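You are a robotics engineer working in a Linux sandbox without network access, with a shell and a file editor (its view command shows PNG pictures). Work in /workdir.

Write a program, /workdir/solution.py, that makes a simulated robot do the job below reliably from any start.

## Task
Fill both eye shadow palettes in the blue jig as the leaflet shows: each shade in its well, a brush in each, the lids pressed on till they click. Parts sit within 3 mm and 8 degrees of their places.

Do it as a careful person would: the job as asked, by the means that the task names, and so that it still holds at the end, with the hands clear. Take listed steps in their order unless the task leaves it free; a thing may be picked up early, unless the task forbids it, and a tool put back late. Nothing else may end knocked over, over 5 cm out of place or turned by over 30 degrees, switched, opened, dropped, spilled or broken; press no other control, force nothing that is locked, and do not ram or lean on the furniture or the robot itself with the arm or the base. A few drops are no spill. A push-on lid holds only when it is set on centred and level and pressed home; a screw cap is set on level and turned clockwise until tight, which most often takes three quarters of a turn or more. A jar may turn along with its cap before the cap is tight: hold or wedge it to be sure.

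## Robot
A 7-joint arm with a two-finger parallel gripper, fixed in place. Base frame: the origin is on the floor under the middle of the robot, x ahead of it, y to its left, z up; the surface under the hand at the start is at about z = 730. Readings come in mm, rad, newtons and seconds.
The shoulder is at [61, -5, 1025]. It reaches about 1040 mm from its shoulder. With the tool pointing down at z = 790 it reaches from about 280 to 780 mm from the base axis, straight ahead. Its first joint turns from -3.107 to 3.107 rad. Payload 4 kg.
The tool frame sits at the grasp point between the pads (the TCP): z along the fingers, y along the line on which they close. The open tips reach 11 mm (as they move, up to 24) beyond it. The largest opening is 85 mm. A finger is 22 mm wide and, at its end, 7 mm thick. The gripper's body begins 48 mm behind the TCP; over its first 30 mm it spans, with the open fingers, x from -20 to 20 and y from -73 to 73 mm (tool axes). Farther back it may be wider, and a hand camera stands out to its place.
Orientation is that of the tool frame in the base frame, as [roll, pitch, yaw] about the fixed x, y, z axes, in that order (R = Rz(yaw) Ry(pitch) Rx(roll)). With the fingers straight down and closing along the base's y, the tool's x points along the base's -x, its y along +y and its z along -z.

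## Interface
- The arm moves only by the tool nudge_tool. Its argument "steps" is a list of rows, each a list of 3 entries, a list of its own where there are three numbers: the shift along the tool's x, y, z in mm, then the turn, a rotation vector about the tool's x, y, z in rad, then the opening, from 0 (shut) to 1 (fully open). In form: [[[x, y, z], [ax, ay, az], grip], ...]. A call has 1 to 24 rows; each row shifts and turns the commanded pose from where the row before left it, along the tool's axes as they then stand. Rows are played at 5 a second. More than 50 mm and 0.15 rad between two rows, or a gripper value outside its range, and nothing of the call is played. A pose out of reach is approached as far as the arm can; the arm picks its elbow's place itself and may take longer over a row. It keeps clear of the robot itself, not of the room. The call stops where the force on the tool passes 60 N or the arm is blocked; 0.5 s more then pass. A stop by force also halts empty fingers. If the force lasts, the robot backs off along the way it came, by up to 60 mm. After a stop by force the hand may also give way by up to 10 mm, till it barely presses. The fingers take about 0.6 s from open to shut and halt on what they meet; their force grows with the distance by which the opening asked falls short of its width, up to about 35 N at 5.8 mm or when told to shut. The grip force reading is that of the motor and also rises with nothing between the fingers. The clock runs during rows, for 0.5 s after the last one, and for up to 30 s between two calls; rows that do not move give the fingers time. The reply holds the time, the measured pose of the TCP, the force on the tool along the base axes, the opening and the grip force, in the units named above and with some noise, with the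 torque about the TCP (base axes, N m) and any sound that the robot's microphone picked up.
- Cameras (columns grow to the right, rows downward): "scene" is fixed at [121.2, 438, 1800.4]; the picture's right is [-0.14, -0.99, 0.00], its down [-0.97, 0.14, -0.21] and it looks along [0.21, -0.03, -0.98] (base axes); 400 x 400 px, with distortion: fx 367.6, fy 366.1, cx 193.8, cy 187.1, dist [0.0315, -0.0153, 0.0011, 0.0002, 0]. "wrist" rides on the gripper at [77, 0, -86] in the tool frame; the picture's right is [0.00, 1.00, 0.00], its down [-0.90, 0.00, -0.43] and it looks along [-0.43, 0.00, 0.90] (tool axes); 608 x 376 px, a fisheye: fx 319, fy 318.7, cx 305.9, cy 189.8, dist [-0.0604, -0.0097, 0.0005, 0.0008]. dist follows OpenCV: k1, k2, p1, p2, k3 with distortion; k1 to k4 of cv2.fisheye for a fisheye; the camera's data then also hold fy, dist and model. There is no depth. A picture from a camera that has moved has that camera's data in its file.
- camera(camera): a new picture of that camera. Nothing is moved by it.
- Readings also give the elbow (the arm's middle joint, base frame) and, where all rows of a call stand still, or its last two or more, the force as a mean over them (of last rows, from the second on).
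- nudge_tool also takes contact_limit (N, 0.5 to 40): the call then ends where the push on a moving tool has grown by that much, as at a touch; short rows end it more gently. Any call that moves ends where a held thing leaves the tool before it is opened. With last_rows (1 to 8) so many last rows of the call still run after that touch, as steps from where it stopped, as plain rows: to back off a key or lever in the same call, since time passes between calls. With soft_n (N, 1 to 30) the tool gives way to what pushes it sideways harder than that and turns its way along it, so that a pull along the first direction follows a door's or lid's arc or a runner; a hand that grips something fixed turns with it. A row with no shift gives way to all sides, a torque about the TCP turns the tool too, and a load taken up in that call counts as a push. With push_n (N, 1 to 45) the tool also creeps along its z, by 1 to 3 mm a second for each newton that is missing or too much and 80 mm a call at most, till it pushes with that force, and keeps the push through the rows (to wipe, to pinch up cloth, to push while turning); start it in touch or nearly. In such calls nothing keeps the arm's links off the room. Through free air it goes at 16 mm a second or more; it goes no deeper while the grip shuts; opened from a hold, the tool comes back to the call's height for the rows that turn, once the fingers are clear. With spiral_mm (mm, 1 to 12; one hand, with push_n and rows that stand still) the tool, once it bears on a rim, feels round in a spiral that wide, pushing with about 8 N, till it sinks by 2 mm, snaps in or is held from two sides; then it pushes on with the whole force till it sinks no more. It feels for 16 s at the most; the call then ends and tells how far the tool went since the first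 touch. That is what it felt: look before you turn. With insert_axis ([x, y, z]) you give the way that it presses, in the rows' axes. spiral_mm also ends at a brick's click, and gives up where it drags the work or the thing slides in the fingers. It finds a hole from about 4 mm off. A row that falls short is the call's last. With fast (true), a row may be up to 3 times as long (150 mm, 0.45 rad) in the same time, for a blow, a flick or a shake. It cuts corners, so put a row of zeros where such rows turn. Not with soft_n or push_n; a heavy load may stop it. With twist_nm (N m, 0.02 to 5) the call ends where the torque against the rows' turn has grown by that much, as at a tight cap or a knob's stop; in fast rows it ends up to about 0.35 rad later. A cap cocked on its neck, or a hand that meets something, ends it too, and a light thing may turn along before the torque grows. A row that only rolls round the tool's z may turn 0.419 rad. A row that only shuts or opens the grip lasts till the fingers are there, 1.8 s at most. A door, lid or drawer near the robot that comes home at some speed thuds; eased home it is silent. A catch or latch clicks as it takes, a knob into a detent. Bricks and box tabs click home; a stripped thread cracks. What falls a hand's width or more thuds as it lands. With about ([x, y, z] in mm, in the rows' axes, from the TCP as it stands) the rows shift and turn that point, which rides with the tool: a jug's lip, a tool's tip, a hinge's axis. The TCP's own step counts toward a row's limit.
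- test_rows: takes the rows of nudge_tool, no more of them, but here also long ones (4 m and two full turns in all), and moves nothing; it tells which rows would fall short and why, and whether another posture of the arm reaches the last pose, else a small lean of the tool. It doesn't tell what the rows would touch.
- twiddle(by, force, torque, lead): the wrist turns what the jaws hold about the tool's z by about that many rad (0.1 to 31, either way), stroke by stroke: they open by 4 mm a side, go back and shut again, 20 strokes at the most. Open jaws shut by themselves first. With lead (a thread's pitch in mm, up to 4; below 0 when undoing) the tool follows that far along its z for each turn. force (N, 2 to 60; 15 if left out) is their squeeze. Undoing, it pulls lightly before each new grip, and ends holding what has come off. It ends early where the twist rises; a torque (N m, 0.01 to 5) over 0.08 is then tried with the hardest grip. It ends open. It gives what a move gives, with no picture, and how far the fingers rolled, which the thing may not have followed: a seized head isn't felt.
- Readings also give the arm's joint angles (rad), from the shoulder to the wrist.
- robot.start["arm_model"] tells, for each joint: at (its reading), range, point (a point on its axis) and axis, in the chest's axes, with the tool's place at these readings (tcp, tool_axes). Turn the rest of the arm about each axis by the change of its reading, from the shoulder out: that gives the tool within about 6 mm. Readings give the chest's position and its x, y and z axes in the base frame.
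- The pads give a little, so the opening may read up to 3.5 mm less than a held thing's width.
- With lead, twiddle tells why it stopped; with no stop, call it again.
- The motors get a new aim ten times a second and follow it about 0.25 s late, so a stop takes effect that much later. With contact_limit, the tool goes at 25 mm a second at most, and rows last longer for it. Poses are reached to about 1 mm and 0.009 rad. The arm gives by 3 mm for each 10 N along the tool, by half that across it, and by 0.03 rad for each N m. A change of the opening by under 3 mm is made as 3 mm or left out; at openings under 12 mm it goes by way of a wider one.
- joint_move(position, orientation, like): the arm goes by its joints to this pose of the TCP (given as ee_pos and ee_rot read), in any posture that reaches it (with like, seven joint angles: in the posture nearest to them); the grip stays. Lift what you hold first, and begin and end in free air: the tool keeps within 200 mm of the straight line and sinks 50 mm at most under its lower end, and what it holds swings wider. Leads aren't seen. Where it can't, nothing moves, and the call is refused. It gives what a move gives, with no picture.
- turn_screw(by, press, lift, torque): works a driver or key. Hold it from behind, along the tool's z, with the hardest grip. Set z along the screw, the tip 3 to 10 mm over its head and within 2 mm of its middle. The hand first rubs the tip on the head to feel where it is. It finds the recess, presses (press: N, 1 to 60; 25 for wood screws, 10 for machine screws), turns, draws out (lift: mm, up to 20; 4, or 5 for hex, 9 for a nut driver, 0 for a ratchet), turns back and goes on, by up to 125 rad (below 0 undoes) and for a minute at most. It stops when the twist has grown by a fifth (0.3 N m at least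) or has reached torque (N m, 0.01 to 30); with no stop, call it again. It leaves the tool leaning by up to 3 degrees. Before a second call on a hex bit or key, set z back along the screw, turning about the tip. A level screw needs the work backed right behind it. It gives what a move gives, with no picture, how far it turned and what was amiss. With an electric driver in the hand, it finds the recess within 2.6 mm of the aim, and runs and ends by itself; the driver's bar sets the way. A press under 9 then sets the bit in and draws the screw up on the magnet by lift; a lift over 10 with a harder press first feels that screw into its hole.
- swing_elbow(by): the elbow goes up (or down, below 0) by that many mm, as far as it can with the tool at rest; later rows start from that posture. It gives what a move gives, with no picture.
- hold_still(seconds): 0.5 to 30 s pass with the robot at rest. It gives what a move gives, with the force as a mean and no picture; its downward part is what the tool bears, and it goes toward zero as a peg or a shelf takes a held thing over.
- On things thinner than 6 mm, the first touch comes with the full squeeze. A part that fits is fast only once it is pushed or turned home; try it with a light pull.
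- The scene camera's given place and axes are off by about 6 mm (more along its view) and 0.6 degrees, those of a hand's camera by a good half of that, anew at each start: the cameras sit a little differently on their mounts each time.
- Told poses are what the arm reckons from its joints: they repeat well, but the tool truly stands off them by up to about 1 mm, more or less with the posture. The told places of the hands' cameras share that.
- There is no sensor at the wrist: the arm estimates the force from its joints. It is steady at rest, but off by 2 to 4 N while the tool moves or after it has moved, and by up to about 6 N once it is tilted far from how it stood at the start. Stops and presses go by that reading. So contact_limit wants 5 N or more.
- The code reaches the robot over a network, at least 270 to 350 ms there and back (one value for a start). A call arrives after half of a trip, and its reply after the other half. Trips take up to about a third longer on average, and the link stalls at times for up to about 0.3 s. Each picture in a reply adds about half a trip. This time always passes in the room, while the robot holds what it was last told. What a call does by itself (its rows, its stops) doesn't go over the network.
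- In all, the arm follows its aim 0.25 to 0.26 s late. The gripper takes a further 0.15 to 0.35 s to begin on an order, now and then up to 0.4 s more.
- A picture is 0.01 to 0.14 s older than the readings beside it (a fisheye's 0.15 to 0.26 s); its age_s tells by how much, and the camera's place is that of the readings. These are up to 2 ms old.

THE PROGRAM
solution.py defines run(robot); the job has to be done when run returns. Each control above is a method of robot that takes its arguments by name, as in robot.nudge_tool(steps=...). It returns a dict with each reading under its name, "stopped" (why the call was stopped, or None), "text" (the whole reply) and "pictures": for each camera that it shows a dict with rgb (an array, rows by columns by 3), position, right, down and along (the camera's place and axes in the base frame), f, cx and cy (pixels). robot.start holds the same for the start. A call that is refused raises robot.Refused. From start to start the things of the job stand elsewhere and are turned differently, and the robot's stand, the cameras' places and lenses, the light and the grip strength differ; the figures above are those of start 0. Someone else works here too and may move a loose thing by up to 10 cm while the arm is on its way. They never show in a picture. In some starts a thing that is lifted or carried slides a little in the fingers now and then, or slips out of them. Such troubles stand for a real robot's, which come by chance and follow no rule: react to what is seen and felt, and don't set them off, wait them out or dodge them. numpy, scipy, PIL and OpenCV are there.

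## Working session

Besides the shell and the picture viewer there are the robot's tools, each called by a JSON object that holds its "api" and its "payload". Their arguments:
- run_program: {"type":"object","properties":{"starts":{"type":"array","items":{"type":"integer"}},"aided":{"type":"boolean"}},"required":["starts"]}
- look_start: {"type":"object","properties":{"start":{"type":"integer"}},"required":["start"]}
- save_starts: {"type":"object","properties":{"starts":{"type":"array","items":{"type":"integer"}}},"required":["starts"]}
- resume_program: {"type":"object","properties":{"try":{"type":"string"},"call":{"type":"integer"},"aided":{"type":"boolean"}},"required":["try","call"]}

Start 0 reads:
t: 0.0
ee_pos: [398.5, 220.8, 990.4]
ee_rot: [3.14, 0.0, -3.14]
force: [0.0, 0.0, 0.0]
wrist_torque: [0.0, 0.0, 0.0]
opening: 85.1
gripper_force: 0.1
joint angles: [0.209, 0.323, -0.483, 1.698, 0.161, 1.159, 2.407]
elbow: [189.0, 21.0, 1424.9]
chest position: [0.1, 0.1, 1024.9]
chest axes: [[1.0, 0.0002, 0.0], [-0.0002, 1.0, 0.0], [0.0, 0.0, 1.0]]
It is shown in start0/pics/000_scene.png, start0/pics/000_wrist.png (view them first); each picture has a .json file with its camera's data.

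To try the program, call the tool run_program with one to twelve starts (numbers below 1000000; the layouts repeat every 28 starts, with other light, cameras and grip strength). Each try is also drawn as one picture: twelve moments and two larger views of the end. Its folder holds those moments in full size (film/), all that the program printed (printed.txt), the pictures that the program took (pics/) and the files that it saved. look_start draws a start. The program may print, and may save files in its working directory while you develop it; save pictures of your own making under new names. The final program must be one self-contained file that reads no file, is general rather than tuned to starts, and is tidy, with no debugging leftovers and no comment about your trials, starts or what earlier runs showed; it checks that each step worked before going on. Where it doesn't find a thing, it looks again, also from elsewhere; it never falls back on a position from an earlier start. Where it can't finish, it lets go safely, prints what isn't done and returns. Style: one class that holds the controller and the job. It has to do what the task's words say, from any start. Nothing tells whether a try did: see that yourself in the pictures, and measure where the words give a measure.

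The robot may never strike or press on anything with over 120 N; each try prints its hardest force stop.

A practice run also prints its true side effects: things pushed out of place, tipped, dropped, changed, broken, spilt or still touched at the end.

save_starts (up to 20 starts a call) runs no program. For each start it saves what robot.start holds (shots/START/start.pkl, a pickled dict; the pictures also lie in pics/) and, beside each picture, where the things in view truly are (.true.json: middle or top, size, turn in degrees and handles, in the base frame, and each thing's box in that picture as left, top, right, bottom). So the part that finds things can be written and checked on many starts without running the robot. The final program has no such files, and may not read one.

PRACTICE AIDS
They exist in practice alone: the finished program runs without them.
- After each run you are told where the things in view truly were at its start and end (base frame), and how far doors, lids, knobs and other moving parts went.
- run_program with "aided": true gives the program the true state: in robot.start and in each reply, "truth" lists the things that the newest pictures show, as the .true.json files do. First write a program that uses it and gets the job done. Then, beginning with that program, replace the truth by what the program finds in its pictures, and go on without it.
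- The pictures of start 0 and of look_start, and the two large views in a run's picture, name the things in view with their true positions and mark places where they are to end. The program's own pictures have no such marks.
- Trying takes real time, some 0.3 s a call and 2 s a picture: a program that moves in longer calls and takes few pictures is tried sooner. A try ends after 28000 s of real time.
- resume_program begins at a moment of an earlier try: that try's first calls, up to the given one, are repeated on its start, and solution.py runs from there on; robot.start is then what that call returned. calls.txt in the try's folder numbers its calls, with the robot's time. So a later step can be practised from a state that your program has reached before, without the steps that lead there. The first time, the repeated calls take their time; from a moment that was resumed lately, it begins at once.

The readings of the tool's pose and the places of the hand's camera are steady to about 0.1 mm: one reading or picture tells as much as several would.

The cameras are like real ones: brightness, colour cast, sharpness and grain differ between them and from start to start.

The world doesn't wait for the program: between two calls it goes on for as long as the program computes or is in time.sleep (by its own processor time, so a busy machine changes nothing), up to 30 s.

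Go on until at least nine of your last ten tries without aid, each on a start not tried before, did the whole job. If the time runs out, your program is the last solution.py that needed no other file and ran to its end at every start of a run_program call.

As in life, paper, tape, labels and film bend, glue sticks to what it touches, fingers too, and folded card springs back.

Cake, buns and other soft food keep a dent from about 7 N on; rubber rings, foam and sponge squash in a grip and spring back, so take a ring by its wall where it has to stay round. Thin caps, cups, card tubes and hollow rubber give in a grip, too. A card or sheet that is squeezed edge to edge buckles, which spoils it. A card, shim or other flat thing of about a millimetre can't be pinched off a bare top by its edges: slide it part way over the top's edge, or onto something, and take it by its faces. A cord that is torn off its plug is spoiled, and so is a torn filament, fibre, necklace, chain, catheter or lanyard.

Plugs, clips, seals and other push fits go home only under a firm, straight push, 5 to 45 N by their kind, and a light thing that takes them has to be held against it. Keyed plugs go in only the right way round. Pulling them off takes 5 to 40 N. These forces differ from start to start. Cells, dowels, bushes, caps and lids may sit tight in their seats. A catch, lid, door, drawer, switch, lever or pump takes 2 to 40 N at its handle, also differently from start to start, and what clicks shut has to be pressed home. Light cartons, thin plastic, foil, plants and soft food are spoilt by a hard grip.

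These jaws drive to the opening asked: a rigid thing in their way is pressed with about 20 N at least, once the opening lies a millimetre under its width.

```bash
cd /workdir; ls -laR . | head -50; cat start0/pics/*.json; nproc; free -g; python3 -V
```

```text
.:
total 16
drwxr-xr-x  4 agent agent 4096 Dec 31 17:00 .
drwxr-xr-x 22 root  root  4096 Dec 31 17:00 ..
drwxr-xr-x  2 agent agent 4096 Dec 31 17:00 pics
drwxr-xr-x  3 agent agent 4096 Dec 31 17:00 start0

./pics:
total 8
drwxr-xr-x 2 agent agent 4096 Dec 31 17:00 .
drwxr-xr-x 4 agent agent 4096 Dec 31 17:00 ..

./start0:
total 12
drwxr-xr-x 3 agent agent 4096 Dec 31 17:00 .
drwxr-xr-x 4 agent agent 4096 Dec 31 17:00 ..
drwxr-xr-x 2 agent agent 4096 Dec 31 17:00 pics

./start0/pics:
total 616
drwxr-xr-x 2 agent agent   4096 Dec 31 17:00 .
drwxr-xr-x 3 agent agent   4096 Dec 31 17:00 ..
-rw-r--r-- 1 agent agent    274 Jan  1  1970 000_scene.json
-rw-r--r-- 1 agent agent 252821 Jan  1  1970 000_scene.png
-rw-r--r-- 1 agent agent    268 Jan  1  1970 000_wrist.json
-rw-r--r-- 1 agent agent 358216 Jan  1  1970 000_wrist.png
{"position": [121.2, 438.0, 1800.4], "right": [-0.1399, -0.9902, 0.0], "down": [-0.9683, 0.1368, -0.2088], "along": [0.2067, -0.0292, -0.978], "f": 367.6, "cx": 193.8, "cy": 187.1, "fy": 366.1, "dist": [0.0315, -0.0153, 0.0011, 0.0002, 0], "model": "radial", "age_s": 0.041}{"position": [321.9, 221.6, 1075.9], "right": [-0.0025, 1.0, 0.002], "down": [0.9027, 0.0014, 0.4302], "along": [0.4302, 0.003, -0.9027], "f": 319.0, "cx": 305.9, "cy": 189.8, "fy": 318.7, "dist": [-0.0604, -0.0097, 0.0005, 0.0008], "model": "fisheye", "age_s": 0.177}2
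               total        used        free      shared  buff/cache   available
Mem:               3           0           3           0           0           3
Swap:              0           0           0
Python 3.13.15
```

View /workdir/start0/pics/000_scene.png

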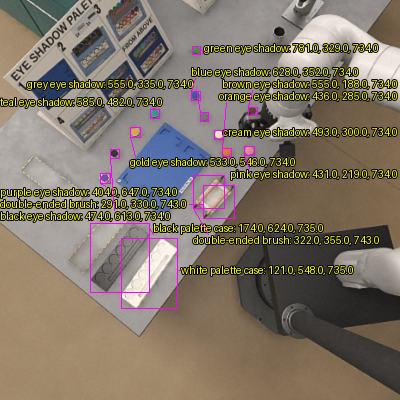

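View /workdir/start0/pics/000_wrist.png

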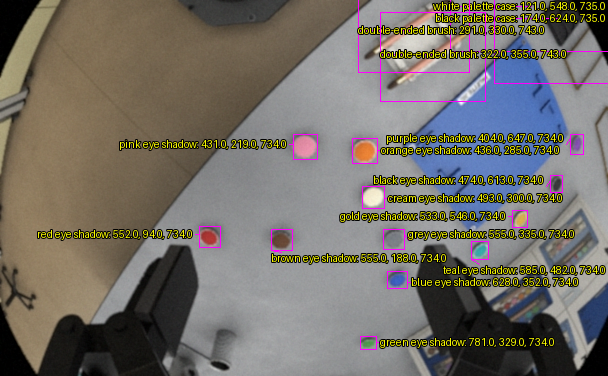

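{"api": "save_starts", "payload": {"starts": [0,1,2,3,4,5,6,7,8,9,10,11,12,13,14,15,16,17,18,19]}}

```text
shots/0: start.pkl, pics/000_scene.true.json, pics/000_wrist.true.json
shots/1: start.pkl, pics/000_scene.true.json, pics/000_wrist.true.json
shots/2: start.pkl, pics/000_scene.true.json, pics/000_wrist.true.json
shots/3: start.pkl, pics/000_scene.true.json, pics/000_wrist.true.json
shots/4: start.pkl, pics/000_scene.true.json, pics/000_wrist.true.json
shots/5: start.pkl, pics/000_scene.true.json, pics/000_wrist.true.json
shots/6: start.pkl, pics/000_scene.true.json, pics/000_wrist.true.json
shots/7: start.pkl, pics/000_scene.true.json, pics/000_wrist.true.json
shots/8: start.pkl, pics/000_scene.true.json, pics/000_wrist.true.json
shots/9: start.pkl, pics/000_scene.true.json, pics/000_wrist.true.json
shots/10: start.pkl, pics/000_scene.true.json, pics/000_wrist.true.json
shots/11: start.pkl, pics/000_scene.true.json, pics/000_wrist.true.json
shots/12: start.pkl, pics/000_scene.true.json, pics/000_wrist.true.json
shots/13: start.pkl, pics/000_scene.true.json, pics/000_wrist.true.json
shots/14: start.pkl, pics/000_scene.true.json, pics/000_wrist.true.json
shots/15: start.pkl, pics/000_scene.true.json, pics/000_wrist.true.json
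shots/16: start.pkl, pics/000_scene.true.json, pics/000_wrist.true.json
shots/17: start.pkl, pics/000_scene.true.json, pics/000_wrist.true.json
shots/18: start.pkl, pics/000_scene.true.json, pics/000_wrist.true.json
shots/19: start.pkl, pics/000_scene.true.json, pics/000_wrist.true.json
```

```bash
cd /workdir; ls -R shots/0; cat shots/0/pics/000_scene.true.json; echo; python3 -c "
import pickle
s=pickle.load(open('shots/0/start.pkl','rb'))
for k,v in s.items():
    if k=='pictures':
        for c,p in v.items(): print(c,{a:(b if a!='rgb' else b.shape) for a,b in p.items()})
    else: print(k,v)
"
```

```text
shots/0:
pics
start.pkl

shots/0/pics:
000_scene.json
000_scene.png
000_scene.true.json
000_wrist.json
000_wrist.png
000_wrist.true.json
{"time_s": 0.0, "things": [{"name": "white palette case", "centre": [121.0, 548.0, 735.0], "size": [192.0, 56.0, 10.0], "yaw": -42.0, "tilt": 0, "foot_top_z": [730.0, 740.0], "box": [121, 238, 177, 308]}, {"name": "cream eye shadow", "centre": [493.0, 300.0, 734.0], "size": [26.0, 26.0, 8.0], "yaw": 163.0, "tilt": 0, "foot_top_z": [730.0, 738.0], "box": [214, 130, 223, 139]}, {"name": "gold eye shadow", "centre": [533.0, 546.0, 734.0], "size": [26.0, 26.0, 8.0], "yaw": -15.0, "tilt": 0, "foot_top_z": [730.0, 738.0], "box": [130, 127, 140, 137]}, {"name": "orange eye shadow", "centre": [436.0, 285.0, 734.0], "size": [26.0, 26.0, 8.0], "yaw": 40.0, "tilt": 0, "foot_top_z": [730.0, 738.0], "box": [222, 148, 231, 156]}, {"name": "pink eye shadow", "centre": [431.0, 219.0, 734.0], "size": [26.0, 26.0, 8.0], "yaw": 176.0, "tilt": 0, "foot_top_z": [730.0, 738.0], "box": [244, 146, 254, 155]}, {"name": "red eye shadow", "centre": [552.0, 94.0, 734.0], "size": [26.0, 26.0, 8.0], "yaw": 138.0, "tilt": 0, "foot_top_z": [730.0, 738.0]}, {"name":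 "brown eye shadow", "centre": [555.0, 188.0, 734.0], "size": [26.0, 26.0, 8.0], "yaw": 127.0, "tilt": 0, "foot_top_z": [730.0, 738.0], "box": [248, 107, 257, 115]}, {"name": "double-ended brush", "centre": [291.0, 330.0, 743.0], "size": [130.0, 8.0, 8.0], "yaw": -50.0, "tilt": 11, "foot_top_z": [738.0, 748.0], "box": [203, 185, 234, 218]}, {"name": "black palette case", "centre": [174.0, 624.0, 735.0], "size": [192.0, 56.0, 10.0], "yaw": -44.0, "tilt": 0, "foot_top_z": [730.0, 740.0], "box": [90, 223, 149, 292]}, {"name": "grey eye shadow", "centre": [555.0, 335.0, 734.0], "size": [26.0, 26.0, 8.0], "yaw": -44.0, "tilt": 0, "foot_top_z": [730.0, 738.0], "box": [200, 112, 208, 121]}, {"name": "green eye shadow", "centre": [781.0, 329.0, 734.0], "size": [26.0, 26.0, 8.0], "yaw": 177.0, "tilt": 0, "foot_top_z": [730.0, 738.0], "box": [192, 46, 200, 54]}, {"name": "teal eye shadow", "centre": [585.0, 482.0, 734.0], "size": [26.0, 26.0, 8.0], "yaw": -103.0, "tilt": 0, "foot_top_z": [730.0, 738.0], "box": [150, 109, 159, 118]}, {"name": "blue eye shadow", "centre": [628.0, 352.0, 734.0], "size": [26.0, 26.0, 8.0], "yaw": -74.0, "tilt": 0, "foot_top_z": [730.0, 738.0], "box": [191, 91, 200, 100]}, {"name": "purple eye shadow", "centre": [404.0, 647.0, 734.0], "size": [26.0, 26.0, 8.0], "yaw": 103.0, "tilt": 0, "foot_top_z": [730.0, 738.0], "box": [100, 173, 110, 183]}, {"name": "black eye shadow", "centre": [474.0, 613.0, 734.0], "size": [26.0, 26.0, 8.0], "yaw": -159.0, "tilt": 0, "foot_top_z": [730.0, 738.0], "box": [110, 149, 119, 158]}, {"name": "double-ended brush", "centre": [322.0, 355.0, 743.0], "size": [130.0, 8.0, 8.0], "yaw": -50.0, "tilt": 11, "foot_top_z": [738.0, 748.0], "box": [193, 175, 224, 208]}]}
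stopped None
text t: 0.0
ee_pos: [398.5, 220.8, 990.4]
ee_rot: [3.14, 0.0, -3.14]
force: [0.0, 0.0, 0.0]
wrist_torque: [0.0, 0.0, 0.0]
opening: 85.1
gripper_force: 0.1
joint angles: [0.209, 0.323, -0.483, 1.698, 0.161, 1.159, 2.407]
elbow: [189.0, 21.0, 1424.9]
chest position: [0.1, 0.1, 1024.9]
chest axes: [[1.0, 0.0002, 0.0], [-0.0002, 1.0, 0.0], [0.0, 0.0, 1.0]]
t 0.0
ee_pos [398.5, 220.8, 990.4]
ee_rot [3.14, 0.0, -3.14]
force [0.0, 0.0, 0.0]
wrist_torque [0.0, 0.0, 0.0]
opening 85.1
gripper_force 0.1
joint angles [0.209, 0.323, -0.483, 1.698, 0.161, 1.159, 2.407]
elbow [189.0, 21.0, 1424.9]
chest position [0.1, 0.1, 1024.9]
chest axes [[1.0, 0.0002, 0.0], [-0.0002, 1.0, 0.0], [0.0, 0.0, 1.0]]
scene {'position': array([ 121.2,  438. , 1800.4]), 'right': array([-0.1399, -0.9902,  0.    ]), 'down': array([-0.9683,  0.1368, -0.2088]), 'along': array([ 0.2067, -0.0292, -0.978 ]), 'f': 367.6, 'cx': 193.8, 'cy': 187.1, 'fy': 366.1, 'dist': array([ 0.0315, -0.0153,  0.0011,  0.0002,  0.    ]), 'model': 'radial', 'age_s': 0.041, 'rgb': (400, 400, 3)}
wrist {'position': array([ 321.9,  221.6, 1075.9]), 'right': array([-0.0025,  1.    ,  0.002 ]), 'down': array([0.9027, 0.0014, 0.4302]), 'along': array([ 0.4302,  0.003 , -0.9027]), 'f': 319.0, 'cx': 305.9, 'cy': 189.8, 'fy': 318.7, 'dist': array([-0.0604, -0.0097,  0.0005,  0.0008]), 'model': 'fisheye', 'age_s': 0.177, 'rgb': (376, 608, 3)}
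arm_model {'at': [0.20961, 0.32306, -0.48346, 1.6989, 0.16022, 1.1582, 2.40751], 'range': [[-3.05433, 3.05433], [-2.19911, 2.19911], [-3.05433, 3.05433], [0.03491, 2.53073], [-3.05433, 3.05433], [-2.04204, 2.04204], [-3.05433, 3.05433]], 'point': [[60.0, 0.0, -128.4], [61.1, -5.3, 0.0], [127.8, 2.4, 199.5], [189.2, 21.2, 399.9], [326.8, 154.5, 317.5], [398.6, 219.9, 275.2], [398.4, 220.3, 107.7]], 'axis': [[0.0, 0.0, 1.0], [-0.2081, 0.9781, 0.0], [-0.3105, -0.0661, -0.9483], [-0.6154, 0.7743, 0.1476], [-0.6789, -0.6158, 0.3999], [-0.6714, 0.7411, 0.0014], [0.0, -0.0018, 1.0]], 'slides': [False, False, False, False, False, False, False], 'tcp': [398.4, 220.6, -34.3], 'tool_axes': [[-1.0, -0.0019, 0.0], [-0.0019, 1.0, 0.0018], [0.0, 0.0018, -1.0]]}
```

```bash
cd /workdir; mkdir -p tmp; python3 -c "
import pickle,cv2,numpy as np
s=pickle.load(open('shots/0/start.pkl','rb'))
im=s['pictures']['scene']['rgb']
cv2.imwrite('tmp/s0.png',cv2.resize(im[:,:,::-1],None,fx=3,fy=3,interpolation=cv2.INTER_CUBIC))
ims=[]
for i in range(12):
    s=pickle.load(open(f'shots/{i}/start.pkl','rb'))
    ims.append(s['pictures']['scene']['rgb'][:,:,::-1]); print(ims[-1].shape)
cv2.imwrite('tmp/all.png',np.vstack([np.hstack(ims[i*4:i*4+4]) for i in range(3)]))
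"
```

```text
(400, 400, 3)
(400, 400, 3)
(400, 400, 3)
(400, 400, 3)
(400, 400, 3)
(400, 400, 3)
(400, 400, 3)
(400, 400, 3)
(400, 400, 3)
(400, 400, 3)
(400, 400, 3)
(400, 400, 3)
```

View /workdir/tmp/s0.png

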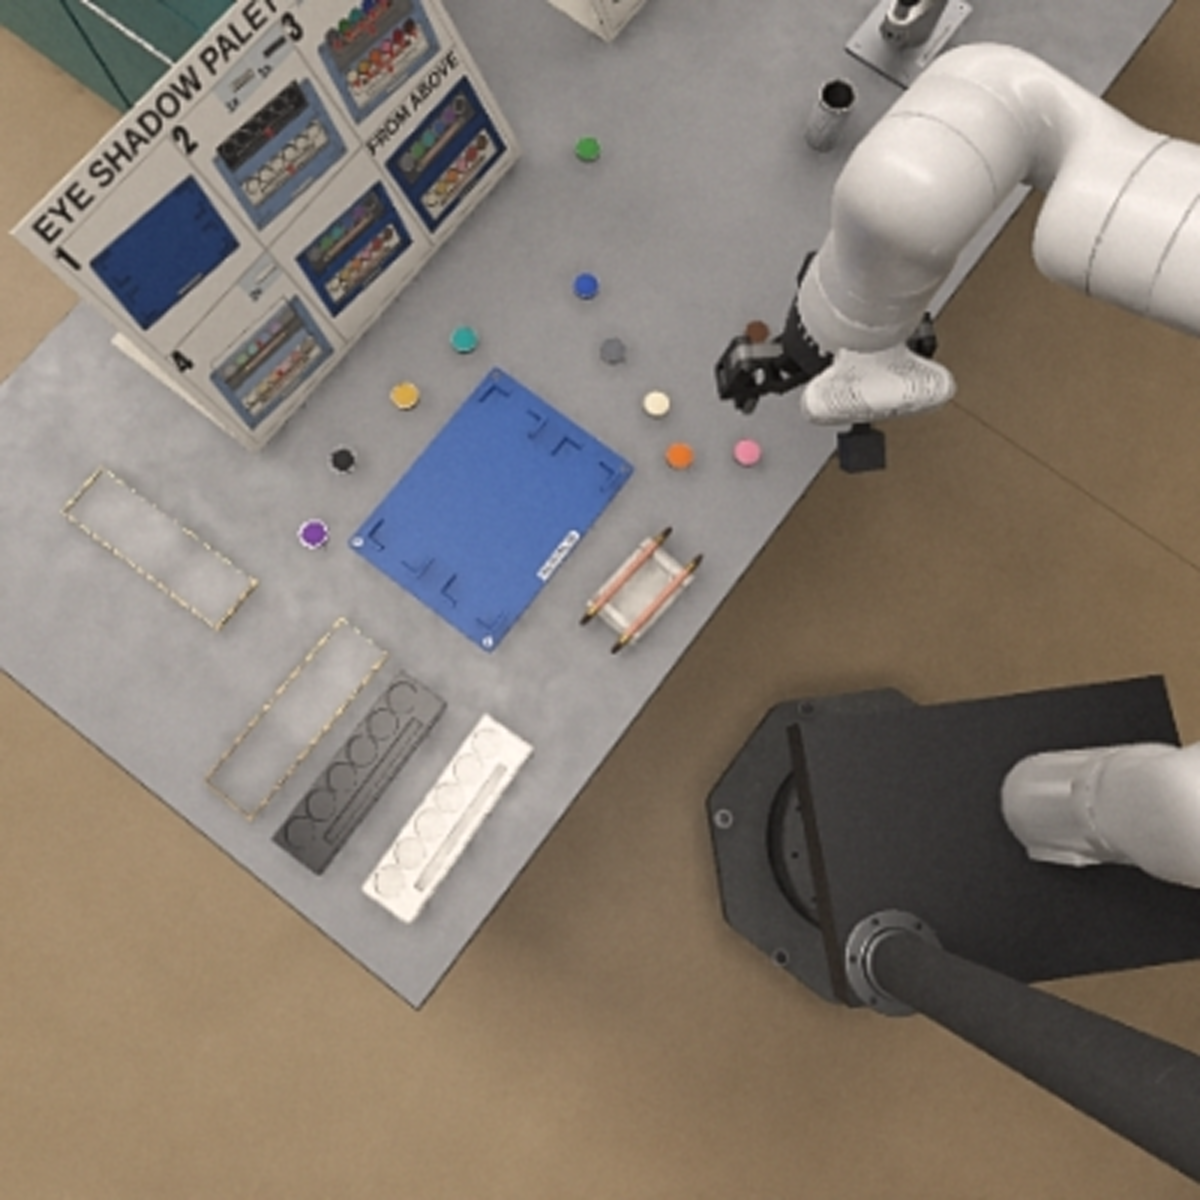

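View /workdir/tmp/all.png

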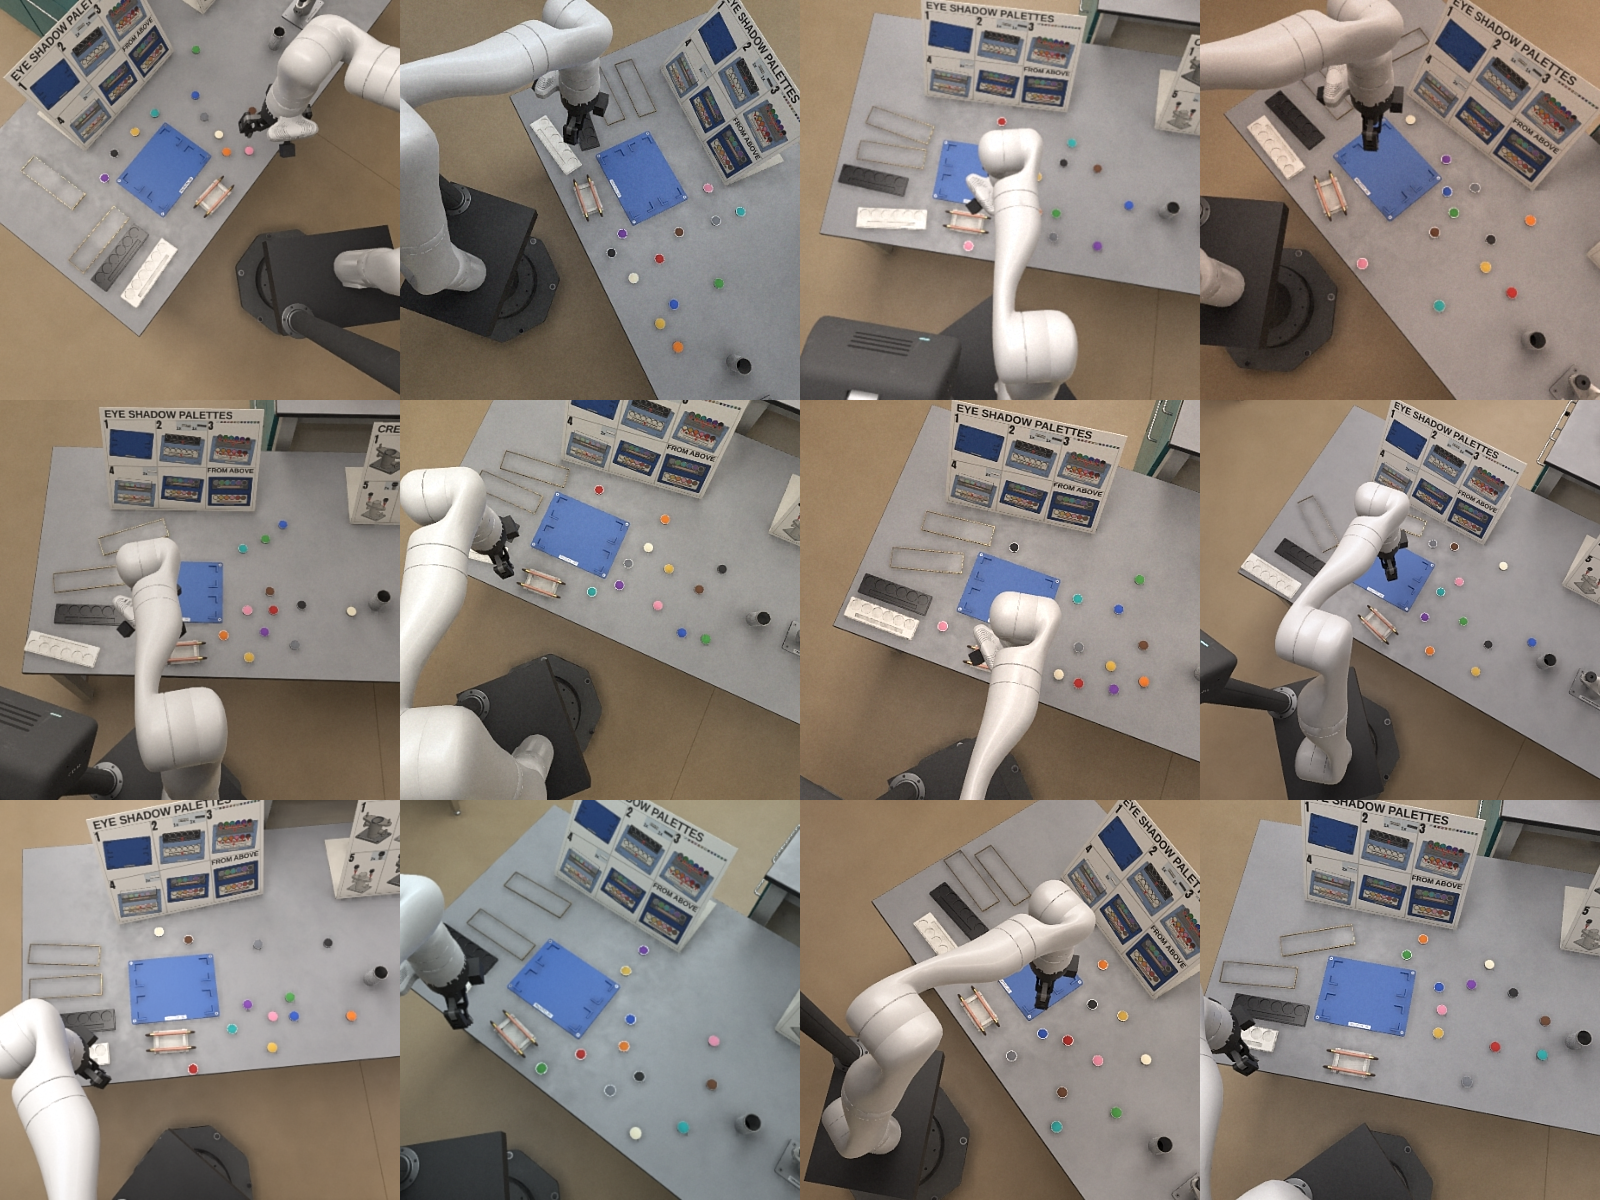

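{"api": "look_start", "payload": {"start": 8}}

```text
t: 0.0
ee_pos: [178.0, 423.8, 1008.3]
ee_rot: [-3.141, 0.002, -3.14]
force: [0.0, 0.0, 0.0]
wrist_torque: [0.0, 0.0, 0.0]
opening: 85.0
gripper_force: 0.1
joint angles: [1.258, 0.347, -0.054, 1.557, 0.021, 1.237, 1.827]
elbow: [109.1, 134.9, 1419.9]
chest position: [0.0, -0.0, 1025.0]
chest axes: [[1.0, 0.0002, 0.0], [-0.0002, 1.0, 0.0], [0.0, 0.0, 1.0]]
pictures: runs/002_start8/pics/000_scene.png, runs/002_start8/pics/000_wrist.png
```

```bash
cd /workdir; python3 -c "
import pickle,json,numpy as np
for i in range(20):
    s=pickle.load(open(f'shots/{i}/start.pkl','rb'))
    T={}
    for c in ['scene','wrist']:
        for t in json.load(open(f'shots/{i}/pics/000_{c}.true.json'))['things']:
            T[(t['name'],tuple(t['centre']))]=t
    print(i,s['ee_pos'],s['ee_rot'],s['joint angles'],s['chest position'],s['pictures']['scene']['position'],s['pictures']['scene']['f'],s['pictures']['wrist']['f'], s['pictures']['wrist']['rgb'].shape, len(T))
    print('   ',[(k[0][:9],k[1],t['yaw']) for k,t in T.items() if 'shadow' not in k[0]])
    print('   r pans',sorted([int(np.hypot(*k[1][:2])) for k in T if 'shadow' in k[0]]))
"
```

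```text
0 [398.5, 220.8, 990.4] [3.14, 0.0, -3.14] [0.209, 0.323, -0.483, 1.698, 0.161, 1.159, 2.407] [0.1, 0.1, 1024.9] [ 121.2  438.  1800.4] 367.6 319.0 (376, 608, 3) 16
    [('white pal', (121.0, 548.0, 735.0), -42.0), ('double-en', (291.0, 330.0, 743.0), -50.0), ('black pal', (174.0, 624.0, 735.0), -44.0), ('double-en', (322.0, 355.0, 743.0), -50.0)]
   r pans [483, 520, 559, 577, 585, 648, 719, 757, 762, 763, 774, 847]
1 [244.2, 382.2, 1016.8] [-3.142, 0.002, 3.14] [1.087, 0.305, -0.042, 1.588, 0.014, 1.246, 2.009] [-0.1, 0.1, 1024.8] [ 389.9   15.8 1815.7] 402.1 319.0 (376, 608, 3) 16
    [('white pal', (147.0, 417.0, 735.0), -36.0), ('double-en', (272.0, 281.0, 743.0), -53.0), ('black pal', (192.0, 517.0, 735.0), -54.0), ('double-en', (304.0, 305.0, 743.0), -53.0)]
   r pans [431, 468, 488, 558, 570, 596, 621, 626, 711, 728, 736, 801]
2 [285.3, 360.7, 1038.3] [-3.141, 0.0, -3.139] [0.997, 0.293, -0.016, 1.536, 0.005, 1.312, 2.129] [0.0, -0.0, 1024.7] [ 102.5  151.3 2166.4] 524.2 319.0 (376, 608, 3) 16
    [('white pal', (37.0, 546.0, 735.0), -38.0), ('double-en', (185.0, 401.0, 743.0), -45.0), ('black pal', (55.0, 670.0, 735.0), -49.0), ('double-en', (213.0, 429.0, 743.0), -45.0)]
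   r pans [395, 409, 440, 475, 494, 506, 594, 622, 653, 672, 718, 751]
3 [395.3, 306.8, 1025.6] [-3.141, 0.0, 3.14] [0.644, 0.375, -0.138, 1.463, 0.052, 1.309, 2.354] [0.1, 0.0, 1024.8] [ 467.4  -87.2 1830.3] 456.4 319.0 (376, 608, 3) 16
    [('white pal', (117.0, 365.0, 735.0), 133.0), ('double-en', (258.0, 233.0, 743.0), -63.0), ('black pal', (152.0, 448.0, 735.0), -43.0), ('double-en', (294.0, 251.0, 743.0), -63.0)]
   r pans [382, 561, 567, 627, 631, 659, 668, 672, 697, 700, 729, 803]
4 [276.0, 317.1, 994.6] [3.141, 0.0, -3.142] [0.894, 0.237, -0.094, 1.761, 0.024, 1.143, 2.147] [-0.2, -0.2, 1024.8] [  87.5   16.4 2116.3] 536.6 319.0 (376, 608, 3) 16
    [('white pal', (74.0, 499.0, 735.0), 122.0), ('double-en', (282.0, 259.0, 743.0), -40.0), ('black pal', (189.0, 521.0, 735.0), -46.0), ('double-en', (308.0, 289.0, 743.0), -40.0)]
   r pans [437, 468, 518, 531, 556, 585, 630, 637, 704, 727, 775, 838]
5 [192.7, 472.8, 1001.6] [3.14, 0.0, -3.141] [1.318, 0.466, 0.038, 1.395, -0.017, 1.281, 1.862] [0.1, 0.1, 1024.8] [ 314.4  230.7 1800.5] 387.5 319.0 (376, 608, 3) 16
    [('white pal', (78.0, 578.0, 735.0), -35.0), ('double-en', (211.0, 401.0, 743.0), -40.0), ('black pal', (137.0, 644.0, 735.0), -45.0), ('double-en', (237.0, 431.0, 743.0), -40.0)]
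   r pans [488, 540, 557, 559, 600, 606, 658, 672, 674, 758, 768, 771]
6 [301.8, 347.1, 1025.2] [3.14, -0.003, 3.14] [0.939, 0.297, -0.023, 1.573, 0.003, 1.272, 2.178] [0.1, 0.2, 1024.9] [ 187.4  225.9 2113.6] 542.6 319.0 (376, 608, 3) 16
    [('white pal', (46.0, 593.0, 735.0), -45.0), ('double-en', (243.0, 359.0, 743.0), -40.0), ('black pal', (103.0, 638.0, 735.0), -45.0), ('double-en', (268.0, 390.0, 743.0), -40.0)]
   r pans [482, 491, 538, 540, 570, 579, 610, 678, 682, 713, 765, 815]
7 [321.2, 426.6, 985.0] [-3.141, 0.0, -3.141] [1.126, 0.499, 0.173, 1.396, -0.087, 1.251, 2.196] [-0.1, 0.1, 1024.9] [ 236.6   18.9 2151.7] 478.5 319.0 (376, 608, 3) 16
    [('white pal', (-13.0, 554.0, 735.0), 132.0), ('double-en', (246.0, 306.0, 743.0), -59.0), ('black pal', (95.0, 575.0, 735.0), -49.0), ('double-en', (281.0, 326.0, 743.0), -59.0)]
   r pans [438, 445, 504, 511, 572, 586, 597, 658, 701, 718, 743, 788]
8 [178.0, 423.8, 1008.3] [-3.141, 0.002, -3.14] [1.258, 0.347, -0.054, 1.557, 0.021, 1.237, 1.827] [0.0, -0.0, 1025.0] [ 257.8  213.4 1855.9] 428.2 319.0 (376, 608, 3) 16
    [('white pal', (138.0, 519.0, 735.0), -43.0), ('double-en', (317.0, 336.0, 743.0), -46.0), ('black pal', (216.0, 569.0, 735.0), -45.0), ('double-en', (346.0, 364.0, 743.0), -46.0)]
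   r pans [408, 506, 522, 583, 594, 607, 650, 686, 760, 769, 789, 837]
9 [160.2, 431.0, 1005.7] [-3.141, 0.0, -3.141] [1.326, 0.354, -0.019, 1.555, 0.007, 1.232, 1.796] [0.0, 0.0, 1024.8] [ 345.9   97.5 1772.2] 443.3 319.0 (376, 608, 3) 16
    [('white pal', (26.0, 627.0, 735.0), -38.0), ('double-en', (191.0, 424.0, 743.0), -53.0), ('black pal', (92.0, 691.0, 735.0), -44.0), ('double-en', (223.0, 448.0, 743.0), -53.0)]
   r pans [432, 486, 494, 511, 568, 587, 592, 655, 696, 755, 765, 832]
10 [372.7, 341.8, 1015.3] [-3.141, 0.0, 3.141] [0.738, 0.4, -0.131, 1.459, 0.052, 1.286, 2.267] [0.2, -0.0, 1024.8] [ 338.5  -51.2 2090.2] 560.7 319.0 (376, 608, 3) 16
    [('white pal', (104.0, 499.0, 735.0), 137.0), ('double-en', (216.0, 320.0, 743.0), -47.0), ('black pal', (129.0, 600.0, 735.0), -40.0), ('double-en', (245.0, 348.0, 743.0), -47.0)]
   r pans [404, 469, 493, 500, 548, 598, 613, 648, 702, 713, 732, 764]
11 [65.5, 466.5, 993.7] [3.142, 0.0, 3.141] [1.552, 0.417, -0.007, 1.497, 0.003, 1.227, 1.583] [0.0, 0.0, 1024.8] [ 222.5  201.4 1807.8] 436.8 319.0 (376, 608, 3) 16
    [('white pal', (22.0, 568.0, 735.0), -46.0), ('double-en', (200.0, 336.0, 743.0), -44.0), ('black pal', (119.0, 578.0, 735.0), -44.0), ('double-en', (228.0, 364.0, 743.0), -44.0)]
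   r pans [447, 520, 559, 580, 620, 635, 672, 693, 701, 705, 743, 753]
12 [174.1, 438.2, 1074.2] [3.141, 0.0, -3.141] [1.333, 0.34, 0.03, 1.349, -0.01, 1.452, 1.838] [0.0, 0.0, 1024.7] [ 444.   -81.2 1819.8] 404.7 319.0 (376, 608, 3) 16
    [('white pal', (191.0, 382.0, 735.0), 152.0), ('double-en', (322.0, 222.0, 743.0), -38.0), ('black pal', (199.0, 531.0, 735.0), -45.0), ('double-en', (347.0, 254.0, 743.0), -38.0)]
   r pans [419, 560, 564, 580, 607, 609, 676, 707, 718, 728, 768, 774]
13 [489.4, -32.5, 1034.5] [-3.142, 0.002, 3.142] [2.213, -0.822, 1.48, 1.557, 0.822, 1.644, 2.447] [-0.1, 0.0, 1024.8] [ 263.2   94.8 1896.2] 429.3 319.0 (376, 608, 3) 16
    [('white pal', (100.0, 414.0, 735.0), -56.0), ('double-en', (247.0, 248.0, 743.0), -31.0), ('black pal', (158.0, 488.0, 735.0), -43.0), ('double-en', (268.0, 283.0, 743.0), -31.0)]
   r pans [345, 399, 428, 484, 556, 585, 585, 608, 618, 669, 706, 855]
14 [103.4, 448.3, 1044.2] [-3.141, 0.0, -3.141] [1.459, 0.347, -0.019, 1.438, 0.007, 1.356, 1.665] [0.1, 0.1, 1024.7] [ 239.3  157.4 1818.2] 403.3 319.0 (376, 608, 3) 16
    [('white pal', (100.0, 486.0, 735.0), -51.0), ('double-en', (261.0, 292.0, 743.0), -28.0), ('black pal', (180.0, 534.0, 735.0), -45.0), ('double-en', (279.0, 327.0, 743.0), -28.0)]
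   r pans [393, 451, 455, 462, 534, 554, 558, 598, 653, 707, 728, 824]
15 [283.7, 361.4, 1040.7] [3.142, -0.002, 3.142] [1.002, 0.291, -0.016, 1.529, 0.003, 1.323, 2.124] [-0.1, -0.0, 1024.8] [ 596.7   -5.7 1779.9] 363.9 319.0 (376, 608, 3) 16
    [('white pal', (184.0, 511.0, 735.0), -45.0), ('double-en', (412.0, 310.0, 743.0), -44.0), ('black pal', (250.0, 567.0, 735.0), -37.0), ('double-en', (439.0, 339.0, 743.0), -44.0)]
   r pans [514, 577, 582, 618, 660, 661, 758, 761, 801, 839, 845, 947]
16 [253.6, 383.7, 1036.6] [3.141, 0.002, -3.14] [1.101, 0.304, 0.0, 1.525, 0.002, 1.311, 2.04] [0.1, 0.0, 1024.7] [ 277.7  256.6 1843.1] 423.9 319.0 (376, 608, 3) 16
    [('white pal', (368.0, 533.0, 735.0), -99.0), ('double-en', (338.0, 323.0, 743.0), -86.0), ('black pal', (470.0, 513.0, 735.0), -91.0), ('double-en', (378.0, 325.0, 743.0), -86.0)]
   r pans [349, 381, 419, 428, 488, 529, 529, 667, 669, 704, 727, 762]
17 [183.8, 446.2, 967.8] [3.14, 0.0, -3.141] [1.29, 0.433, -0.01, 1.564, 0.005, 1.143, 1.84] [0.1, -0.0, 1024.8] [ 414.5   80.5 1785.6] 369.1 319.0 (376, 608, 3) 16
    [('white pal', (227.0, 490.0, 735.0), -36.0), ('double-en', (374.0, 333.0, 743.0), -44.0), ('black pal', (267.0, 598.0, 735.0), -48.0), ('double-en', (402.0, 362.0, 743.0), -44.0)]
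   r pans [464, 539, 606, 622, 653, 667, 678, 724, 735, 786, 817, 849]
18 [503.5, 205.7, 986.5] [-3.142, 0.002, -3.142] [0.026, 0.565, -0.679, 1.415, 0.36, 1.285, 2.412] [0.0, 0.1, 1025.0] [ 102.6  381.1 1780.9] 395.3 319.0 (376, 608, 3) 16
    [('white pal', (106.0, 410.0, 735.0), 141.0), ('double-en', (283.0, 211.0, 743.0), -47.0), ('black pal', (194.0, 443.0, 735.0), -43.0), ('double-en', (313.0, 238.0, 743.0), -47.0), ('clear pal', (245.0, 512.0, 736.0), -38.0)]
   r pans [377, 449, 458, 484, 504, 565, 586, 619, 686, 697, 840]
19 [424.1, 307.5, 974.0] [-3.141, 0.002, -3.142] [0.567, 0.468, -0.201, 1.497, 0.098, 1.185, 2.358] [-0.1, 0.0, 1024.9] [  19.1  380.8 1815.5] 386.8 319.0 (376, 608, 3) 16
    [('white pal', (41.0, 477.0, 735.0), -49.0), ('double-en', (177.0, 302.0, 743.0), -52.0), ('black pal', (69.0, 569.0, 735.0), -45.0), ('double-en', (208.0, 326.0, 743.0), -52.0)]
   r pans [353, 354, 399, 479, 507, 517, 561, 592, 663, 679, 685, 708]
```

View /workdir/runs/002_start8/pics/000_scene.png

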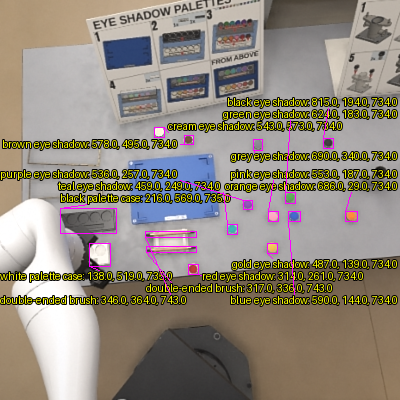

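View /workdir/runs/002_start8/pics/000_wrist.png

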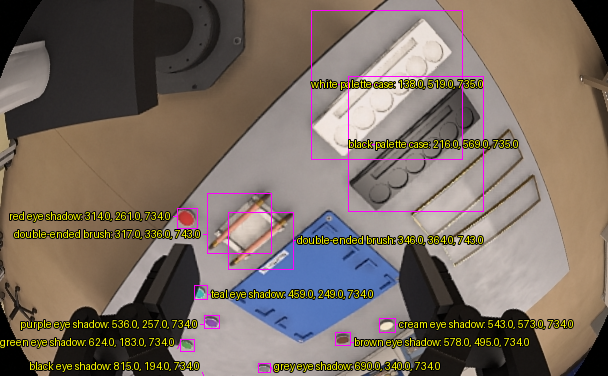

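```bash
cd /workdir; grep -l clear shots/*/pics/*.true.json; python3 -c "
import json
for c in ['scene','wrist']:
  for t in json.load(open(f'shots/18/pics/000_{c}.true.json'))['things']:
    if 'clear' in t['name']: print(t)
"; ls -R runs
```

```text
shots/18/pics/000_scene.true.json
shots/18/pics/000_wrist.true.json
{'name': 'clear palette lid', 'centre': [245.0, 512.0, 736.0], 'size': [192.0, 56.0, 11.0], 'yaw': -38.0, 'tilt': 0, 'foot_top_z': [730.0, 741.0], 'box': [108, 209, 151, 286]}
{'name': 'clear palette lid', 'centre': [245.0, 512.0, 736.0], 'size': [192.0, 56.0, 11.0], 'yaw': -38.0, 'tilt': 0, 'foot_top_z': [730.0, 741.0], 'box': [434, -120, 609, 62]}
runs:
002_start8

runs/002_start8:
pics

runs/002_start8/pics:
000_scene.json
000_scene.png
000_wrist.json
000_wrist.png
```

```bash
cd /workdir; cat > geo.py <<'EOF'
import numpy as np, cv2, pickle, json
from scipy.spatial.transform import Rotation as Rot
def rays(pic, uv):
    uv=np.asarray(uv,float).reshape(-1,1,2)
    K=np.array([[pic['f'],0,pic['cx']],[0,pic['fy'],pic['cy']],[0,0,1]])
    d=np.asarray(pic['dist'],float)
    n=(cv2.fisheye.undistortPoints(uv,K,d) if pic['model']=='fisheye' else cv2.undistortPoints(uv,K,d)).reshape(-1,2)
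    M=np.array([pic['right'],pic['down'],pic['along']])
    return np.c_[n,np.ones(len(n))]@M
def hit(pic,uv,z):
    r=rays(pic,uv); p=np.asarray(pic['position'])
    return p+r*((z-p[2])/r[:,2])[:,None]
def project(pic,P):
    P=np.asarray(P,float); M=np.array([pic['right'],pic['down'],pic['along']])
    c=(P-np.asarray(pic['position']))@M.T
    d=pic['dist']
    if pic['model']=='fisheye':
        r=np.hypot(c[...,0],c[...,1])+1e-9; th=np.arctan2(r,c[...,2]); t2=th*th
        s=th*(1+t2*(d[0]+t2*(d[1]+t2*(d[2]+t2*d[3]))))/r
        x,y=c[...,0]*s,c[...,1]*s
    else:
        a,b=c[...,0]/c[...,2],c[...,1]/c[...,2]; r2=a*a+b*b
        k=1+r2*(d[0]+r2*(d[1]+r2*d[4]))
        x=a*k+2*d[2]*a*b+d[3]*(r2+2*a*a); y=b*k+d[2]*(r2+2*b*b)+2*d[3]*a*b
    return np.stack([pic['f']*x+pic['cx'],pic['fy']*y+pic['cy']],-1)
def ortho(pic,c,yaw,w,h,res,z):
    u=(np.arange(int(w/res))-(int(w/res)-1)/2)*res; v=-(np.arange(int(h/res))-(int(h/res)-1)/2)*res
    U,V=np.meshgrid(u,v)
    P=np.stack([c[0]+U*np.cos(yaw)-V*np.sin(yaw),c[1]+U*np.sin(yaw)+V*np.cos(yaw),np.full_like(U,z)],-1)
    q=project(pic,P).astype(np.float32)
    return cv2.remap(pic['rgb'],q[...,0],q[...,1],cv2.INTER_CUBIC)
def load(path):
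    p=json.load(open(path[:-4]+'.json')); p={k:(np.array(v) if isinstance(v,list) else v) for k,v in p.items()}
    p['rgb']=cv2.imread(path)[:,:,::-1].copy(); return p
def save(name,rgb): cv2.imwrite(name,np.ascontiguousarray(rgb[:,:,::-1]) if rgb.ndim==3 else rgb)
EOF
python3 -c "
from geo import *
s=pickle.load(open('shots/8/start.pkl','rb')); p=s['pictures']['scene']
print(hit(p,[[174,189],[131,156],[215,153],[219,219],[130,223],[112,122],[264,98],[65,156],[65,187]],733))
print(cv2.__version__, np.__version__)
import scipy; print(scipy.__version__)
"
cat > solution.py <<'EOF'
import numpy as np, pickle, os
from scipy.spatial.transform import Rotation as Rot
def down(yaw, pitch=0.0):
    # yaw: heading in which the camera looks
    return (Rot.from_euler('z',yaw)*Rot.from_euler('y',-pitch)*Rot.from_matrix(np.diag([-1.,1,-1]))).as_matrix()
class C:
    def __init__(s,robot):
        s.r=robot; s.take(robot.start); s.grip=1.0; s.log=[]
    def take(s,r):
        s.last=r; s.p=np.array(r['ee_pos']); s.R=Rot.from_euler('xyz',r['ee_rot']).as_matrix(); return r
    def move(s,p,R,**kw):
        p=np.array(p,float); d=p-s.p; rv=Rot.from_matrix(s.R.T@R).as_rotvec()
        n=max(1,int(np.ceil(np.linalg.norm(d)/45)),int(np.ceil(np.linalg.norm(rv)/0.14)))
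        rows=[];Rk=s.R
        for i in range(n):
            rows.append([list(Rk.T@d/n),list(rv/n),s.grip]); Rk=Rk@Rot.from_rotvec(rv/n).as_matrix()
        r=s.take(s.r.nudge_tool(steps=rows,**kw))
        print('move',np.round(p),'err',np.round(s.p-p,2),np.round(Rot.from_matrix(R.T@s.R).as_rotvec(),4),r['t'],r['stopped'],r['force'],r['joint angles'],list(r.get('pictures',{})))
        return r
    def look(s,c='wrist'):
        r=s.r.camera(camera=c); print('cam',r['t'] if 't' in r else r.keys()); return r
def run(robot):
    print(os.getcwd())
    c=C(robot); h=np.radians(45); f=np.array([np.cos(h),np.sin(h),0]); l=np.array([-f[1],f[0],0])
    jig=np.array([420,425,0.])
    r=c.move(jig+[0,0,950],down(h)); print(r['text']); r=c.look(); print(r['text'])
    c.move(jig+[0,0,820],down(h)); c.look()
    c.move(jig+f*60+[0,0,900],down(h,0.6)); c.look()
    c.move(jig+f*130-l*120+[0,0,830],down(h,0.6)); c.look()
    c.move(jig+f*150+l*0+[0,0,830],down(h,0.6)); c.look()
    c.move(jig+f*150+l*120+[0,0,830],down(h,0.6)); c.look()
    c.move(jig+f*170+l*0+[0,0,940],down(h,0.6)); c.look()
    c.move(jig+f*170-l*120+[0,0,940],down(h,0.6)); c.look()
    c.move(jig+[0,0,900],down(h))
    c.move([332,350,800],down(h)); c.look()
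    c.move([138,519,820],down(h)); c.look()
    c.move([216,569,820],down(h)); c.look()
    c.move([280,650,820],down(h)); c.look()
    c.move([459,249,820],down(h)); c.look()
    c.move([459,249,765],down(h)); c.look()
    c.look('scene')
EOF
```

```text
[[444.87682976 437.64964852 733.        ]
 [441.31757094 590.15195244 733.        ]
 [596.00124644 416.97612402 733.        ]
 [458.05701066 292.12115888 733.        ]
 [299.39427722 467.10942958 733.        ]
 [482.96528187 698.76634029 733.        ]
 [815.02252261 413.6834826  733.        ]
 [325.5545584  729.95524248 733.        ]
 [261.52049017 668.28748029 733.        ]]
4.12.0 2.3.5
1.16.1
```

```bash
cd /workdir; sed -i 's/jig=np.array(\[420,425,0.\])/jig=np.array([445,438,0.])/; s/jig+f\*130-l\*120/jig+f*120-l*170/; s/jig+f\*150+l\*0+/jig+f*130-l*60+/; s/jig+f\*150+l\*120/jig+f*140+l*50/; s/f\*170+l\*0+/f*170-l*50+/; s/f\*170-l\*120/f*160-l*170/' solution.py; grep jig solution.py
```

```text
    jig=np.array([445,438,0.])
    r=c.move(jig+[0,0,950],down(h)); print(r['text']); r=c.look(); print(r['text'])
    c.move(jig+[0,0,820],down(h)); c.look()
    c.move(jig+f*60+[0,0,900],down(h,0.6)); c.look()
    c.move(jig+f*120-l*170+[0,0,830],down(h,0.6)); c.look()
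    c.move(jig+f*130-l*60+[0,0,830],down(h,0.6)); c.look()
    c.move(jig+f*140+l*50+[0,0,830],down(h,0.6)); c.look()
    c.move(jig+f*170-l*50+[0,0,940],down(h,0.6)); c.look()
    c.move(jig+f*160-l*170+[0,0,940],down(h,0.6)); c.look()
    c.move(jig+[0,0,900],down(h))
```

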